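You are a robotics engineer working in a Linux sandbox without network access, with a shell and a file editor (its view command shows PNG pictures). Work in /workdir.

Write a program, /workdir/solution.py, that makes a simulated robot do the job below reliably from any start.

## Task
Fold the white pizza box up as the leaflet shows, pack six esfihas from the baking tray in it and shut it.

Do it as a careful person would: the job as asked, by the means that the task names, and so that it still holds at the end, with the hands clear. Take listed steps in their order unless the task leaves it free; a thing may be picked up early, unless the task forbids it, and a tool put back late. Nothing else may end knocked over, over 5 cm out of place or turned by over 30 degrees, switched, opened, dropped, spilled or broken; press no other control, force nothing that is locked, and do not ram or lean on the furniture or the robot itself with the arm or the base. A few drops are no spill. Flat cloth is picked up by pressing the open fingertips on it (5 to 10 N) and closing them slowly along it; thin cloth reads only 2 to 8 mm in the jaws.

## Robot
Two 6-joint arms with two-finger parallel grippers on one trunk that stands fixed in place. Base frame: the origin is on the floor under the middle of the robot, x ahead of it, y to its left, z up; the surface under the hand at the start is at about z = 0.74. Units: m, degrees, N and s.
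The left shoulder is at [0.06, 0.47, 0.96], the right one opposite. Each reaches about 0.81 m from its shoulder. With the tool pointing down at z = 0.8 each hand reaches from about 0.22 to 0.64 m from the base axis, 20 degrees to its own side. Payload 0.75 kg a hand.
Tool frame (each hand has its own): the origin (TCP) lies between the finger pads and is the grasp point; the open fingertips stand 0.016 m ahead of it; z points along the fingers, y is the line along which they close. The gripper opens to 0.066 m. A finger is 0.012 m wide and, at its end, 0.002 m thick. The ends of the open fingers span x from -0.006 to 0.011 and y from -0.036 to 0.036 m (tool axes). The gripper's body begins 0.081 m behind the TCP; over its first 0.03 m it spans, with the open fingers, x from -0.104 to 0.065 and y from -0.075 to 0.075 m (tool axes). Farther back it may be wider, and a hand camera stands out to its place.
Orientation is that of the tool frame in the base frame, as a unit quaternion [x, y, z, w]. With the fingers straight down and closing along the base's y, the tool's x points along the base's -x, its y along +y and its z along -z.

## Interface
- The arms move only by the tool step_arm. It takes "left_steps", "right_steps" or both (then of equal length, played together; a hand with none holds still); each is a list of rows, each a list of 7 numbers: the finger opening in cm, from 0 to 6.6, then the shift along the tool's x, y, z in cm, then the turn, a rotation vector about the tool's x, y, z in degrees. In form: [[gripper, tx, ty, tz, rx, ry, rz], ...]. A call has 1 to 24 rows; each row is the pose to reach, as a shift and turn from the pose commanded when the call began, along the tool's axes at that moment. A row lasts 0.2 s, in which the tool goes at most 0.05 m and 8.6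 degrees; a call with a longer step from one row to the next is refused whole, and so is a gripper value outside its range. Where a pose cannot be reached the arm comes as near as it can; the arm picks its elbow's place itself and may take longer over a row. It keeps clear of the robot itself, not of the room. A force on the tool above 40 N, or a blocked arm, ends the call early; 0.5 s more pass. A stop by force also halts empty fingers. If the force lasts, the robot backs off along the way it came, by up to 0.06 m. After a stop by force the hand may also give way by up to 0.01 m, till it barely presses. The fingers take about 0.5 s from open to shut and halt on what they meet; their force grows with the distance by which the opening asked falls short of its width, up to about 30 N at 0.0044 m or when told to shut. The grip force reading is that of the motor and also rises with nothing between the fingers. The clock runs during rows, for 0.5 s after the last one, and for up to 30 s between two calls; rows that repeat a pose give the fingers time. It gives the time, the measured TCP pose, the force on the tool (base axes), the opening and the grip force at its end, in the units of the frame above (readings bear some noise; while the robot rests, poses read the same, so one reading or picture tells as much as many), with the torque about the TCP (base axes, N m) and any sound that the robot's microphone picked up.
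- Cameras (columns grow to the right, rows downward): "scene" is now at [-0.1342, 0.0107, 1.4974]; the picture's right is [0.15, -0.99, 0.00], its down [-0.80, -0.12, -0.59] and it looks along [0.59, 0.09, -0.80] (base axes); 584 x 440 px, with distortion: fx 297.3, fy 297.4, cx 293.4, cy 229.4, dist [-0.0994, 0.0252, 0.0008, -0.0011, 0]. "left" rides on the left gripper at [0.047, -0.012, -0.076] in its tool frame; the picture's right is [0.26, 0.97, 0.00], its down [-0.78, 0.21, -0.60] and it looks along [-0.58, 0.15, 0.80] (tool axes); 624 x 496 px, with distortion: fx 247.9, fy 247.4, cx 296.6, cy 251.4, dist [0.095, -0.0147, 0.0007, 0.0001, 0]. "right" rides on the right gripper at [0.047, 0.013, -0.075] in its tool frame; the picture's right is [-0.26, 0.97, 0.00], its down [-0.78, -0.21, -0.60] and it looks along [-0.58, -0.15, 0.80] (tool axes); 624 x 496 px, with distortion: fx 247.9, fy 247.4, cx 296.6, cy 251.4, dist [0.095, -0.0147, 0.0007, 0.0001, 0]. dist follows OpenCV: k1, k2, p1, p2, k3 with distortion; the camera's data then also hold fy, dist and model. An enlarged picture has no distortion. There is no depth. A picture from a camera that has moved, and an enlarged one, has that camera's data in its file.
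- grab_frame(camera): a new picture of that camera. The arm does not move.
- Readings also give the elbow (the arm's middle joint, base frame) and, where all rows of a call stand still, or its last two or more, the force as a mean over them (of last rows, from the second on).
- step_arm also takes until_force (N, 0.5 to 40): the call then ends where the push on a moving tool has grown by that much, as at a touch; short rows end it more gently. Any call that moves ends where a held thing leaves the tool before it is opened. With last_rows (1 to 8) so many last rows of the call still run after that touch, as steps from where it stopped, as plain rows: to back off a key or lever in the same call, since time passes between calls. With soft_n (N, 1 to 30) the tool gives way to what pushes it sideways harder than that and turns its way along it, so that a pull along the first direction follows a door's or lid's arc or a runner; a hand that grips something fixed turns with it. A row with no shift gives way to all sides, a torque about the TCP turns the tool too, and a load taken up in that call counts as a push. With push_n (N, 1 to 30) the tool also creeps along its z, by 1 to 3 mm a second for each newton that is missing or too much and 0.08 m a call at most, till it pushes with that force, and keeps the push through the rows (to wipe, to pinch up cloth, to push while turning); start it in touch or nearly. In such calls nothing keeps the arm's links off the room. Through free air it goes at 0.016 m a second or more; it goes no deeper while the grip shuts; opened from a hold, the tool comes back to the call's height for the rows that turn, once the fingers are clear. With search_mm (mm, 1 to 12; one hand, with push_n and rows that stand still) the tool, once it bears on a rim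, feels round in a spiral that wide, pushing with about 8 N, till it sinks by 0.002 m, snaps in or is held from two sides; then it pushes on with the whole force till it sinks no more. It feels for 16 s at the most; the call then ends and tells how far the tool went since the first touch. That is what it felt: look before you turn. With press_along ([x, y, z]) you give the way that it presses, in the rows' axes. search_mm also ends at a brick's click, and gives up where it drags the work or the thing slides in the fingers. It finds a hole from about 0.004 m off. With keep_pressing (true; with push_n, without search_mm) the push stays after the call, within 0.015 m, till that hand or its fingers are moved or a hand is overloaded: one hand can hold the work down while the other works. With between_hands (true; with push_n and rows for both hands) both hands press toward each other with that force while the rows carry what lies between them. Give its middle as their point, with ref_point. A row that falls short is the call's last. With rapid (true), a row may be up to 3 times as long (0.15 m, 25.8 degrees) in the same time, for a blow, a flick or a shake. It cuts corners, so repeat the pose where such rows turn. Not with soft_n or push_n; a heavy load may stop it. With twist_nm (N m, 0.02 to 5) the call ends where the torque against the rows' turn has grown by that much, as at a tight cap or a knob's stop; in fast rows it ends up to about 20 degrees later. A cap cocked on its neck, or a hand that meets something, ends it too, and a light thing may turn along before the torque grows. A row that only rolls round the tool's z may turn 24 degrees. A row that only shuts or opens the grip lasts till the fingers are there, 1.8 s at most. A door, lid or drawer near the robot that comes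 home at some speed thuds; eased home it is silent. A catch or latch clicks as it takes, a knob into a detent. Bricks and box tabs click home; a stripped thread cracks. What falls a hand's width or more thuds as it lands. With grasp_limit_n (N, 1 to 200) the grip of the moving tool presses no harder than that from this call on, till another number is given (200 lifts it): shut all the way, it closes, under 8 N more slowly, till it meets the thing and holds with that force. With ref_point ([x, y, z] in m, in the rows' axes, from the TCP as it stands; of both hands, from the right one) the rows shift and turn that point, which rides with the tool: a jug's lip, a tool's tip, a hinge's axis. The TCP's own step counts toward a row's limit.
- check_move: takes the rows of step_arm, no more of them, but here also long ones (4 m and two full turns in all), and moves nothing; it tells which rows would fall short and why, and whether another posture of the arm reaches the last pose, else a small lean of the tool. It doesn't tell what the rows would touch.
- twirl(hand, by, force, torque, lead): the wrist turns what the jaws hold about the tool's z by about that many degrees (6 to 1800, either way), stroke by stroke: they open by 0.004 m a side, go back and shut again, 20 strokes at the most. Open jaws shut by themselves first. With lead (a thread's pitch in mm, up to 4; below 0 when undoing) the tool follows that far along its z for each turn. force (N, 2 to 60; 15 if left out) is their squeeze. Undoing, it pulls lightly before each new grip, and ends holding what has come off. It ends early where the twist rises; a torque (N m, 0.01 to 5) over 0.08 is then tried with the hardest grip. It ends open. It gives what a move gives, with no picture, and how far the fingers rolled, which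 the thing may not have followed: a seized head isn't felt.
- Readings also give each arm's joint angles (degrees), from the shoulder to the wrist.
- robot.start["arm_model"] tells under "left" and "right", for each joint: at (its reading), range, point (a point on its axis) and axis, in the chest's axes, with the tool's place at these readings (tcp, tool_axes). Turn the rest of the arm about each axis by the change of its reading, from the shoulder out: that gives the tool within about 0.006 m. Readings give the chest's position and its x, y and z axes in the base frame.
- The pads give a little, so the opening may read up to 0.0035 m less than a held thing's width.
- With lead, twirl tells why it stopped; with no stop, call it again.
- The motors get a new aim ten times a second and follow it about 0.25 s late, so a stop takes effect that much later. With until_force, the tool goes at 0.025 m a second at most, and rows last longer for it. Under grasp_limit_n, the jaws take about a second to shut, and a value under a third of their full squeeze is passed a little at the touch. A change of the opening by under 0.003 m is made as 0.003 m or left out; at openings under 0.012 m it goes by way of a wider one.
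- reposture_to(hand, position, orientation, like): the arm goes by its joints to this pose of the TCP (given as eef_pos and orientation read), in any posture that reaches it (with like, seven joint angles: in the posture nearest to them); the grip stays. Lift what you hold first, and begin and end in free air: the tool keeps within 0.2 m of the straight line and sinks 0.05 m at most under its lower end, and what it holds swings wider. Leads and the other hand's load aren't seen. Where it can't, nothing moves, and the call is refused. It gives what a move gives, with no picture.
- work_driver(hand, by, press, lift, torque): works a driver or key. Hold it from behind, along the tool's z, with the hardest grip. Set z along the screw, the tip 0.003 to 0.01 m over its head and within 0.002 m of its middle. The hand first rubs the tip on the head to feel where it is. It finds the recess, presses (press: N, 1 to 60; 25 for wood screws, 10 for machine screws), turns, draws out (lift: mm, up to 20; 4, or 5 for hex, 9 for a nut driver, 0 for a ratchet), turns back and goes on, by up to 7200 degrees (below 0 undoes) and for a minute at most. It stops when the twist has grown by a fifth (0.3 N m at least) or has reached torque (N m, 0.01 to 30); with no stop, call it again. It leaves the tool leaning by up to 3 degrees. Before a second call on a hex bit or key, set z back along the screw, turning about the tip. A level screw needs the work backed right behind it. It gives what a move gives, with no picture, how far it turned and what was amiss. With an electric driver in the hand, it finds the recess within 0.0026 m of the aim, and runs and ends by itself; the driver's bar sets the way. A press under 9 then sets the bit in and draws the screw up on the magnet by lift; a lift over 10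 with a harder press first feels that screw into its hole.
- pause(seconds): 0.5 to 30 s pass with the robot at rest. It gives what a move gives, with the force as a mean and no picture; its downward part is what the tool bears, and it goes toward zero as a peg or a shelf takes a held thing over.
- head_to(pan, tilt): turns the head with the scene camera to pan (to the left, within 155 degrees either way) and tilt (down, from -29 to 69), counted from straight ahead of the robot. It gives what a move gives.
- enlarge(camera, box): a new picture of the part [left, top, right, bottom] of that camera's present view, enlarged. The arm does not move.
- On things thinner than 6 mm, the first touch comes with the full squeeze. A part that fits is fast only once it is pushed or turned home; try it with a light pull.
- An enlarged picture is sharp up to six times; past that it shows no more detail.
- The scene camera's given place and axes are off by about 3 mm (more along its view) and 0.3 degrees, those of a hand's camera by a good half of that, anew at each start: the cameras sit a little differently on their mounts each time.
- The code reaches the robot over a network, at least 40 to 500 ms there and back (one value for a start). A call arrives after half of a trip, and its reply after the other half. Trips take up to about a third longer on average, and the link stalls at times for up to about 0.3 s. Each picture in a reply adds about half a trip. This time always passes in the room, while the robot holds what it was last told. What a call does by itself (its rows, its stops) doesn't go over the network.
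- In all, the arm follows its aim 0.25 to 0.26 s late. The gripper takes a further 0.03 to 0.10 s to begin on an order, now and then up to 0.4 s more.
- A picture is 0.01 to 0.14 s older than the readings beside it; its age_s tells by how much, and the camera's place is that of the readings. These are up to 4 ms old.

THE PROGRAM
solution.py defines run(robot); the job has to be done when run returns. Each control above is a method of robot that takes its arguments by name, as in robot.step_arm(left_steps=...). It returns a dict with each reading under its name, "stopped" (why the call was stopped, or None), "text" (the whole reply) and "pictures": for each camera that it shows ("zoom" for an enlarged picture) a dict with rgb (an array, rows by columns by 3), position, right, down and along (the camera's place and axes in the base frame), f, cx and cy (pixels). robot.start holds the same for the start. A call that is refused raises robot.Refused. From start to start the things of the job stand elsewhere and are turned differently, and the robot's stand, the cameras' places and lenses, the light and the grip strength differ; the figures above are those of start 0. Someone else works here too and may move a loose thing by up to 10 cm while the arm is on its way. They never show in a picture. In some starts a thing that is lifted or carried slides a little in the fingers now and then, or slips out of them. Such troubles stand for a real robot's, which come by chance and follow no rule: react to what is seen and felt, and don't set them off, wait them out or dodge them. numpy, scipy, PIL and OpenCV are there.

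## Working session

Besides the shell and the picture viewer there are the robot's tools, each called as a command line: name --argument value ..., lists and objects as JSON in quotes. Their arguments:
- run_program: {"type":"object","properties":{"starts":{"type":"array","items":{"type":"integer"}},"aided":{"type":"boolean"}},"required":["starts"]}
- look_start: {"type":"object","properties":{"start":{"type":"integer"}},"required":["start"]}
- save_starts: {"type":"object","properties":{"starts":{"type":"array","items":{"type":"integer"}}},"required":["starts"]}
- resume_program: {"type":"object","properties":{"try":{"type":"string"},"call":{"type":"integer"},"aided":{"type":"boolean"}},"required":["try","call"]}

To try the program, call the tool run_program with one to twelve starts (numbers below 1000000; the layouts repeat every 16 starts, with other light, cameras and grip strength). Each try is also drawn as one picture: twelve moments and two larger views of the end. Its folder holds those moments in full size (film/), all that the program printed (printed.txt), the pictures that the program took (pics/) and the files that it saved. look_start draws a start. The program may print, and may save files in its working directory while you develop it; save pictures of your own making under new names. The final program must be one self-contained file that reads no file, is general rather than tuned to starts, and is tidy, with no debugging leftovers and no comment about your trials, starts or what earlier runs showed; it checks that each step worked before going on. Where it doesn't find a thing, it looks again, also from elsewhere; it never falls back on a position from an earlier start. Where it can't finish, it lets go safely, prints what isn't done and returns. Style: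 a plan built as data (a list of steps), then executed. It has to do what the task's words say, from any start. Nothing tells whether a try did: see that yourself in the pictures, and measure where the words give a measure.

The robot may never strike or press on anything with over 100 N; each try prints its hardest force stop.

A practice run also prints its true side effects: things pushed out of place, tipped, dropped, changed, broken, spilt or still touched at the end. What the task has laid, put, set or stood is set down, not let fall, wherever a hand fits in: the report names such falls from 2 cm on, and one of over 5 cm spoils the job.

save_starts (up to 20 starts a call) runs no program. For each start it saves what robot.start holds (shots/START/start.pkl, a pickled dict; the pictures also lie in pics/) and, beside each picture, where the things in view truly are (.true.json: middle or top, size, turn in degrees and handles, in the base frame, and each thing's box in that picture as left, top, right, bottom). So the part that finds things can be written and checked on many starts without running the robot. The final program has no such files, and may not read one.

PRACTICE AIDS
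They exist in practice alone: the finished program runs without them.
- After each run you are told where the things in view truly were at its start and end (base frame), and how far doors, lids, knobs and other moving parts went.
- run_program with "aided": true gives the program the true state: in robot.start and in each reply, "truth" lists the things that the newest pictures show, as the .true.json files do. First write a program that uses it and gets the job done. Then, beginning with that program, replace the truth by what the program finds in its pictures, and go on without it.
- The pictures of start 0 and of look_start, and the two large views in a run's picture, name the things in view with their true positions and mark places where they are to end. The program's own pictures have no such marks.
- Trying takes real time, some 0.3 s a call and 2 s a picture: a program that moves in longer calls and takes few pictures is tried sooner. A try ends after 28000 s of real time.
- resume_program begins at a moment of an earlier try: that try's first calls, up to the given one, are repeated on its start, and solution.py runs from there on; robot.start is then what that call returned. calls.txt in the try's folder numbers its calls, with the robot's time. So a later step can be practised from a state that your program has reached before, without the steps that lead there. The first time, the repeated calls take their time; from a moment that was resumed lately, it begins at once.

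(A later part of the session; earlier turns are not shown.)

```bash
cd /workdir; ls src; wc -l src/*.py
```

```text
a_base.py
b_model.py
c_vision.py
cfg.py
d_arm.py
e_room.py
f_cell.py
g_fold.py
h_move.py
i_pack.py
mk.sh
mock.py
p_plan.py
probe.pkl
queue.txt
t0.py
t1.py
t2.py
t3.py
t4.py
t4.sh
t5.py
t6.py
t7.py
x_cal.py
x_probe.py
z_debug.py
    82 src/a_base.py
   159 src/b_model.py
   246 src/c_vision.py
     1 src/cfg.py
   332 src/d_arm.py
    73 src/e_room.py
   187 src/f_cell.py
   422 src/g_fold.py
    70 src/h_move.py
   204 src/i_pack.py
    29 src/mock.py
    97 src/p_plan.py
    15 src/t0.py
     5 src/t1.py
     2 src/t2.py
    31 src/t3.py
    43 src/t4.py
    26 src/t5.py
    12 src/t6.py
    30 src/t7.py
    20 src/x_cal.py
    16 src/x_probe.py
   127 src/z_debug.py
  2229 total
```

```bash
cd /workdir/src; cat g_fold.py
```

```text
# ---------------------------------------------------------------- folding

INSIDE, OUTSIDE = -1, 1  # the finger toward the box's middle, and the one beyond the crease
RAISED = 14  # the least angle at which a finger gets a hold on a flap
SPOTS = 0, 35, -35, 70, -70  # along a side
LENGTH = {'side': SIDE, 'front ear': 54.7, 'back ear': 49.8, 'wing': WING, 'flap': 34.5}


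def length_of(name):
    return next(length for part, length in LENGTH.items() if name.endswith(part))


def sprung_back(angle):
    """Where a crease comes to rest after being bent that far."""
    return 0.6 * (angle - 13.5)


class Crease:
    """The upright plane across a crease, at one spot along it.

    In it s runs outward from the crease and z up from the table. The hand leans
    inward by a positive angle; sign tells which of its fingers is the outside one.
    """

    def __init__(self, cell, name, along, sign):
        self.cell, self.name, self.sign = cell, name, sign
        self.out = np.array([*PANELS[name].out, 0.0])
        self.spot = np.where(self.out, [*PANELS[name].hinge, 0], [along, along, 0])

    def at(self, s, z, lean, gap, finger=0, grip=None):
        """The pose with one fingertip, or the point between the two, at (s, z)."""
        out, (cos, sin) = self.cell.box.axes @ self.out, cs(lean)
        across = out * cos + UP * sin
        point = self.cell.box.to_world(self.spot) + out * s + UP * z - finger * across * gap / 2
        return Pose(point, frame(out * sin - UP * cos, across * self.sign), gap if grip is None else grip)

    def astride(self, angle, radius, grip=0):
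        """The pose with the fingers along a flap that stands at this angle."""
        return self.at(*radius * cs(angle) + (0, CARD / 2), angle - 90, grip)

    def arc(self, start, end, radius):
        return [self.astride(angle, radius) for angle in steps(start, end, 7)]

    def tip(self, finger):
        """Where a fingertip is now."""
        arm, box = self.cell.left, self.cell.box
        point, axes, _ = arm.pose()
        point = box.to_box(point + finger * self.sign * axes[:, 1] * arm.width / 2) - self.spot
        return point @ self.out, point[2]

    def touch(self, pose, push):
        """Come down on the table or the card, and count heights from what is felt."""
        self.spot[2] += self.cell.left.touch(pose, push)

    def edge(self, name=None):
        """Where the underside of a flap's free edge is."""
        name, box = name or self.name, self.cell.box
        panel, index = PANELS[name], NAMES.index(name)
        reach = INNER if name == 'inner wall' else length_of(name)
        point = np.where(self.out, [*panel.hinge, 0], [*self.spot[:2], 0]) + self.out * reach
        R, t = box.frames()[:2]
        point = box.to_box(R[index] @ point + t[index]) - self.spot
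        return np.array([point @ self.out, point[2]])

    def fork(self, edge, lean, depth):
        """Poses that bring the outside finger under a raised edge and the other over it, and how deep."""
        cos, sin = cs(-lean)
        depth = min(depth, (edge[1] - 2) / cos)
        s, z = edge - depth * np.array([sin, cos])
        gap = np.clip((edge[1] - z + 11) / sin, 28, 62)
        way = (edge[0] + 16, edge[1] + 40), (edge[0] + 14, z + 6), (edge[0] + 4, z), (s, z)
        return [self.at(*point, lean, gap, OUTSIDE) for point in way], depth


def creases(cell, name, spots):
    return [Crease(cell, name, along, sign) for along in spots for sign in (1, -1)]


def ear_creases(cell, ear):
    return creases(cell, ear, [PANELS[ear].hinge[0]])


def slide_in(arm, way):
    """Follow the poses of a fork, slowly where it is close."""
    arm.path(way[1:2])
    arm.settle()
    arm.path(way[2:], step=6)


def pry_poses(crease, edge, top):
    return ([crease.at(edge + 7, z, -7, OPEN, OUTSIDE) for z in (60, 0)]
            + [crease.at(edge - OPEN, 3, lean, 58, INSIDE) for lean in steps(0, top, 8)])


def pry(cell, options, outcome, edge, press, squeeze, leans, bump=0, short=9, movable=True):
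    """Lift a lying flap: squeeze its edge toward a fingertip pressed on the card behind it, and lean inward."""
    arm = cell.left
    crease = cell.begin(options, lambda c: pry_poses(c, edge, leans[-1]), [outcome], movable)
    arm.path([crease.at(edge + 7, 20, -7, OPEN, OUTSIDE)])
    crease.touch(crease.at(edge + 7, 0, -7, OPEN, OUTSIDE), 1)
    arm.path([crease.at(edge - bump, 0, -7, OPEN, OUTSIDE)], 2, step=4)
    arm.path([crease.at(crease.tip(OUTSIDE)[0], 0, -1.5, OPEN, OUTSIDE)], press)
    anchor = crease.tip(INSIDE)[0]
    arm.fingers(OPEN - short - 3, grasp_limit_n=squeeze)
    for lean in leans:
        arm.path([crease.at(anchor, 3, lean, arm.width - 1, INSIDE, arm.width - short)], press, swing=4)
        if arm.read('gripper_force') < 1:
            break
    anchor, gap = crease.tip(INSIDE)[0], arm.width
    arm.goal = crease.at(anchor, 3, lean, gap, INSIDE)
    arm.path([arm.goal, crease.at(anchor, 3, lean - 10, min(OPEN, gap + 15), INSIDE)], 5, grasp_limit_n=200)
    arm.path([crease.at(anchor - 2, 12, lean - 15, OPEN, INSIDE), crease.at(anchor - 2, 60, lean / 3, OPEN, INSIDE)])


def lift_ear(cell, ear, **options):
    edge = length_of(ear) * cs(cell.box[ear])[0]
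    pry(cell, ear_creases(cell, ear), {ear: 22}, edge, 16, 4, (18, 34), bump=3, **options)


def lever_side(cell, side):
    """Start a side's crease: raise one of its ears, then pry by that ear's edge."""
    ears = {-138: side.replace('side', 'front ear'), 135: side.replace('side', 'back ear')}
    first = bool(max(cell.box['near side'], cell.box['far side']) < 60)

    def room_at(spot, places):
        # Until one side stands the box is hard to move, so the place must also suit the next moves.
        pairs = zip(creases(cell, side, [spot]), creases(cell, side, [spot / 2]))
        return cell.room_for([pry_poses(crease, 40, 36) + first * ([later.astride(70, 70, 40)] + later.arc(65, 140, 7))
                              for crease, later in pairs], places)

    def effort(spot):
        here, ear = room_at(spot, cell.here())[0], ears[spot]
        lifting = cell.room_for([pry_poses(c, length_of(ear), 34) for c in ear_creases(cell, ear)], cell.here())[0]
        moving = 0 if here > 1 else 2 - min(1, room_at(spot, cell.free_places()).max())
        return moving + (cell.box[ear] <= RAISED) * (1 + 1.5 * (lifting < 1))

    spot = min(ears, key=effort)
    if cell.box[ears[spot]] <= RAISED:
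        return lift_ear(cell, ears[spot])
    cell.require(lambda places: room_at(spot, places))
    pry(cell, creases(cell, side, [spot]), {side: 20}, 40, 20, 12, (12, 24, 36), bump=1, movable=False)


def pry_side(cell, side):
    edge = cs(cell.box[side]) @ (SIDE, CARD / 2)
    pry(cell, creases(cell, side, SPOTS), {side: 40}, edge, 20, 10, (12, 24, 36, 46), short=7)


def release(arm, crease, start, angle, radius):
    """Bring a pinched flap back to where it will stay, open and draw out."""
    arm.path(crease.arc(start, angle, radius), 3, swing=8)
    arm.path([crease.astride(angle, radius, 16)])
    arm.path([crease.astride(angle, 65, 16)])


def bite_side(cell, side):
    """Take a half raised side between the fingers and turn it well past upright."""
    arm, (cos, sin) = cell.left, cs(cell.box[side])
    inner = np.array([8 * cos - 1.5 * sin, 1.5 + 8 * sin + 1.5 * cos])
    edge = np.array([SIDE * cos + 1.5 * sin, 1.5 + SIDE * sin - 1.5 * cos])
    across, back = cs(-20), cs(70)
    gap, depth = (edge - inner) @ across, (edge - inner) @ back
    middle = inner + across * gap / 2

    def entry(crease):
        return [crease.at(*middle + back * rise, -20, gap + slack)
                for rise, slack in ((depth + 30, 18), (depth + 8, 18), (0, 12), (0, 0))]

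    crease = cell.begin(creases(cell, side, SPOTS), lambda c: entry(c) + c.arc(70, 140, 7), [{side: 73}])
    slide_in(arm, entry(crease))
    arm.path([crease.astride(70, SIDE - depth)], 5, step=3)
    arm.path(crease.arc(70, 140, 7), 8, swing=8)
    release(arm, crease, 140, 78, 7)


def draw_over(cell, name, spots, anchor, top):
    """Bend a standing flap almost flat: one fingertip stands on the card inside, the other draws the flap over."""
    arm, start, length = cell.left, cell.box[name], length_of(name)
    foot, reach, leans, gaps = np.array([-anchor, 3.0]), length - 12, [], []
    for angle in np.r_[start, steps(start, top, 6)]:
        along = cs(angle)
        root = 1.5 * along[::-1] * [1, -1] + (0, 1.5) - foot
        if angle <= 135:
            lean = min(45, 0.95 * (angle - start))
            gap = (root + length * along) @ cs(lean)
            reach = min(length - 10, (gap * cs(lean) - root) @ along)
        else:
            lean, gap = min(45, bearing(root + reach * along)), np.linalg.norm(root + reach * along)
            reach -= 0.8
        leans.append(lean)
        gaps.append(min(OPEN, gap))

    def stroke(crease):
        return [crease.at(*foot, lean, gap, INSIDE, gap - 4) for lean, gap in zip(leans, gaps)]

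    outcome = {name: sprung_back(top - 6), **{ear: -3 for ear in NAMES if PANELS[ear].parent == name}}
    crease = cell.begin(creases(cell, name, spots), lambda c: [c.at(-anchor, 75, 0, OPEN, INSIDE)] + stroke(c), [outcome])
    arm.path([crease.at(-anchor, 15, 0, OPEN, INSIDE)])
    crease.touch(crease.at(*foot, 0, OPEN, INSIDE), 2)
    arm.path([crease.at(*foot, 0, OPEN, INSIDE)], 18)
    arm.path(stroke(crease), 18, swing=8)
    s, gaps = crease.tip(INSIDE)[0], np.linspace(arm.width + 4, OPEN, 8)
    arm.path([crease.at(s, 3, lean, gap, INSIDE) for lean, gap in zip((30, 35, 35, 30, 22, 14, 6, 0), gaps)], 11, swing=8)
    arm.path([crease.at(s + 4, 15, 0, OPEN, INSIDE), crease.at(s + 4, 60, 0, OPEN, INSIDE)])


def roll_ear(cell, ear, top, radius, height, rest):
    """Pinch an ear of a standing side from above and roll it inward."""
    arm, panel, start = cell.left, PANELS[ear], cell.box[ear]
    across = np.array([np.sign(panel.hinge[0]), 0, 0])

    def at(crease, angle, height, grip):
        box, (cos, sin) = cell.box, cs(min(87, max(80, cell.box[panel.parent]) + angle / 4))
        upright, inward = across * cos + UP * sin, UP * cos - across * sin
        cos, sin = cs(angle)
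        point = across * SIDE_U + crease.out * EAR_V + upright * height + (crease.out * cos + inward * sin) * radius
        return Pose(box.to_world(point + UP * CARD / 2),
                    box.axes @ frame(-upright, (inward * cos - crease.out * sin) * crease.sign), grip)

    def arc(crease, first, last):
        return [at(crease, angle, height, 0) for angle in steps(first, last, 10)]

    crease = cell.begin(creases(cell, ear, [across[0] * 80]), lambda c: [at(c, start, 70, 32)] + arc(c, start, top),
                        [{ear: sprung_back(top - 6)}])
    arm.path([at(crease, start, height, 32)])
    arm.fingers(0)
    arm.path(arc(crease, start, top), 10, swing=8)
    arm.path(arc(crease, top, rest), 5, swing=8)
    arm.path([at(crease, rest, height, 16)])
    arm.path([at(crease, rest, 68, 16)])


def rock(cell, wall, top):
    """Start a lying wall's crease: pinch a folded ear and rock the box up on that wall."""
    arm = cell.left

    def at(crease, angle, grip=0, height=11):
        cos, sin = cs(angle)
        return crease.at(height * sin - 3.5 * cos, 1.5 + height * cos + 3.5 * sin, -angle, grip)

    def arc(crease, start, end):
        return [at(crease, angle) for angle in steps(start, end, 8)]

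    crease = cell.begin(creases(cell, wall, (-76, 76)), lambda c: [c.at(0, 72, 0, 30)] + arc(c, 0, top),
                        [{wall: sprung_back(top - 10)}], rises=True)
    arm.path([crease.at(0, 17, 0, 30)])
    arm.path([at(crease, 0, 0, 15)])
    arm.path([at(crease, 0)], 8)
    arm.path(arc(crease, 0, top), 8)
    arm.path(arc(crease, top, 0), 3)
    arm.path([at(crease, 0, 20, 14)])
    arm.path([crease.at(0, 75, 0, 20)])


def bend_tab(cell, name, spots, top, rest):
    """Fork a flap of the hovering lid, pinch it and turn it up."""
    arm = cell.left

    def poses(crease):
        way, depth = crease.fork(crease.edge(), -36, 26)
        return way + crease.arc(54, top, length_of(name) - depth)

    crease = cell.begin(creases(cell, name, spots), poses, [{name: sprung_back(top - 5)}])
    way, depth = crease.fork(crease.edge(), -36, 26)
    radius = length_of(name) - depth
    slide_in(arm, way)
    arm.path([crease.astride(54, radius)], 2, step=4)
    arm.path(crease.arc(54, top, radius), 5, swing=8)
    release(arm, crease, top, rest, radius)


# ---------------------------------------------------------------- the double front wall

STRIP = 'front wall', 'wall top', 'inner wall'


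def strip_at(*angles):
    return dict(zip(STRIP, angles))


# A wall top that lies on the ears holds the sides upright.
UPRIGHT = {name: 89 for name in NAMES if name.endswith(('side', 'front ear'))}
CAUGHT, LOCKED = {**UPRIGHT, **strip_at(90, 75, 104)}, {**UPRIGHT, **strip_at(89, 89, 90)}
SPRUNG = [strip_at(50, 50, 61), strip_at(48, 50, 15), strip_at(48, 7, 47)]


def slopes(box):
    """The angles of the strip's three panels to the table."""
    return np.cumsum([box[name] for name in STRIP])


def on_strip(crease, angles, radius, grip=0):
    """The pose with the fingers along the inner wall, that far from its crease, for these slopes of the strip."""
    point = cs(np.array(angles, float)) @ (FRONT, TOP, radius) + (0, CARD / 2)
    return crease.at(*point, angles[2] - 90, grip)


def raise_strip(cell):
    """Fork the strip's raised edge and swing the whole strip up by it."""
    arm = cell.left

    def swing(crease):
        return [on_strip(crease, (t - 28, t - 14, t), 16) for t in np.linspace(50, 105, 9)]

    crease = cell.begin(creases(cell, 'front wall', [0]), lambda c: c.fork(c.edge('inner wall'), -48, 23)[0] + swing(c),
                        [strip_at(20, 10, 10)])
    slide_in(arm, crease.fork(crease.edge('inner wall'), -48, 23)[0])
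    arm.path([on_strip(crease, (20, 31, 42), 16)], step=4)
    arm.path(swing(crease), swing=8)
    arm.path([on_strip(crease, (0.8 * t - 4, 0.9 * t - 2, t), 16) for t in np.linspace(95, 42, 8)], swing=8)
    arm.path([on_strip(crease, (30, 36, 42), 16, 22)])
    arm.path([on_strip(crease, (30, 36, 42), 60, 22)])


def raise_wall(cell):
    """Slide the fingers down the strip to the front wall and turn that past upright."""
    arm, back = cell.left, cs(42)
    deep = FRONT * cs(cell.box['front wall']) + (0, CARD / 2) - back * (FRONT - 28) + 3 * cs(-48)

    def entry(crease):
        return [crease.at(*deep + back * rise, -48, gap) for rise, gap in ((95, 30), (70, 30), (30, 22), (0, 18))]

    crease = cell.begin(creases(cell, 'front wall', [0]), lambda c: entry(c) + c.arc(42, 103, 28), [{'front wall': 49}])
    slide_in(arm, entry(crease))
    arm.path([crease.astride(42, 28)], 3, step=4)
    arm.path(crease.arc(42, 103, 28), 5, swing=8)
    arm.path(crease.arc(103, 62, 28), 2, swing=8)
    arm.path([crease.astride(62, 28, 16)])
    arm.path([crease.astride(60, 72, 18), crease.astride(60, 105, 18)])


def fold_strip(cell):
    """Fold the strip over the ears and clamp it till the tabs catch; a strip that is curled needs no rolling."""
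    start = slopes(cell.box)
    if start[2] < 145:
        return roll_strip(cell, start)
    crease = cell.begin(creases(cell, 'front wall', [0]), lambda c: [curling(c, start)[0].above(45)] + curling(c, start)
                        + [c.at(-24, 4, 8, 30, INSIDE)], [CAUGHT] + SPRUNG)
    cell.left.path([curling(crease, start)[0].above(6)])
    clamp_strip(cell, crease, start)


def roll_strip(cell, start):
    """Roll the inner wall over by a pinch, and get one finger to each side of the double wall."""
    arm, wall = cell.left, min(92, 144 - cell.box['wall top'] - cell.box['inner wall'])

    def roll(crease):
        # The wall comes upright first; only then does the wall top's crease take the bend.
        poses = []
        for share in np.linspace(0, 1, 16)[1:]:
            raised, slope = min(1, share / 0.6), start[2] + share * (160 - start[2])
            angles = start[0] + raised * (wall - start[0]), slope - cell.box['inner wall'] - 8 * raised, slope
            poses.append(on_strip(crease, angles, 18))
        return poses

    crease = cell.begin(creases(cell, 'front wall', [0]), lambda c: [on_strip(c, start, 65, 24)] + roll(c)
                        + [c.at(-29, 46, -25, 44, INSIDE), c.at(-24, 4, 8, 30, INSIDE)], [CAUGHT] + SPRUNG)
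    arm.path([on_strip(crease, start, 18, 18)])
    arm.path([on_strip(crease, start, 18)])
    arm.path(roll(crease)[:9], 3, swing=8)
    arm.path(roll(crease)[9:], 7, swing=8)
    # The upper finger holds the inner wall down while the other comes out from under it and takes its place.
    s, z = crease.tip(OUTSIDE)
    way = (s, z - 1, 70, 8), (0.7 * s - 7, z - 3, 62, 18), (0.3 * s - 17, 47, 48, 28), (-24, 45, 30, 32)
    arm.path([crease.at(*pose, OUTSIDE) for pose in way], 10, step=4, swing=7)
    arm.path([crease.at(-24, 45, -24, 32, OUTSIDE)], 10, swing=7)
    expect(crease.tip(OUTSIDE)[1] < 54, 'the inner wall does not go down')
    arm.path([crease.at(-24, 45, -24, 2, OUTSIDE)], 10)
    arm.path([crease.at(-26, 46, 25, 2, INSIDE)], 8, swing=7)
    arm.path([crease.at(-26, 46, 25, gap, INSIDE) for gap in range(8, 51, 6)], 8)
    arm.path([crease.at(-26, 46, -22, 50, INSIDE)], 8, swing=7)
    clamp_strip(cell, crease, np.array([86, 174, 188]))


def curling(crease, start):
    """Poses that curl the strip on from these slopes: one fingertip on the inner wall, the other behind the wall."""
    poses = []
    for share in np.linspace(0, 1, 7):
        wall, top, inner = start + np.minimum(1, share / np.array([0.7, 0.7, 1])) * ((90, 182, 220) - start)
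        pressing = cs(np.array([wall, top, inner, inner - 90])) @ (FRONT, TOP, 21, 1.5) + (0, CARD / 2)
        span = cs(np.array([wall, wall - 90])) @ (32, 2.5 + 4 * (share == 0)) + (0, CARD / 2) - pressing
        lean = max(-45, bearing(span))
        poses.append(crease.at(*pressing, lean, span[0] / cs(lean)[0], INSIDE))
    return poses


def clamp_strip(cell, crease, start):
    """Push the inner wall down with a fingertip, squeeze it to the front wall and lower its tabs into their slots."""
    arm, lean = cell.left, 12
    arm.path(curling(crease, start), 7, step=4)
    arm.path([crease.at(-25, 18, lean / 2, 28, INSIDE), crease.at(-23, 9, lean, 27, INSIDE, 24.5)], 7, step=4)
    if crease.tip(INSIDE)[1] > 13:
        arm.path([arm.goal], 14)
    # The leaning fingers lift the inner wall as they close, so that its tabs ride over the base.
    z = max(6, crease.tip(INSIDE)[1])
    arm.goal = crease.at(-23, z, lean, 27, INSIDE)
    arm.path([crease.at(-16, z, lean, 19.5, INSIDE, 15), crease.at(-8.5, z, lean, 12, INSIDE, 0)], step=2)
    arm.fingers(0)
    if arm.width < 15:
        for squeeze in (12, 8, 5, 3):
            arm.path([crease.at(-8.5, z - 4, lean, 12, INSIDE, 0)], 3 + 0.4 * arm.read('gripper_force'),
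                     grasp_limit_n=squeeze)
    arm.fingers(30)
    arm.path([crease.at(-5, z + 4, 0, OPEN)], grasp_limit_n=200)
    arm.path([arm.goal.above(85)])


def press_strip(cell):
    """Press the wall top with both fingertips until the tabs click home."""
    arm = cell.left

    def at(crease, z):
        return Pose(cell.box.to_world((0, -101, z)), frame(-UP, cell.box.axes[:, 0] * crease.sign), 40)

    crease = cell.begin(creases(cell, 'front wall', [0]), lambda c: [at(c, 95), at(c, 44)], [CAUGHT] + SPRUNG)
    arm.path([at(crease, 57)])
    arm.settle()
    for push, z in ((3, 47), (7, 46), (13, 45)):
        arm.path([at(crease, z)], push)
    arm.path([at(crease, 99)])
    if cell.clicks >= 2:
        cell.box, cell.outcomes, cell.locked = cell.box.bent(LOCKED), [], True
```

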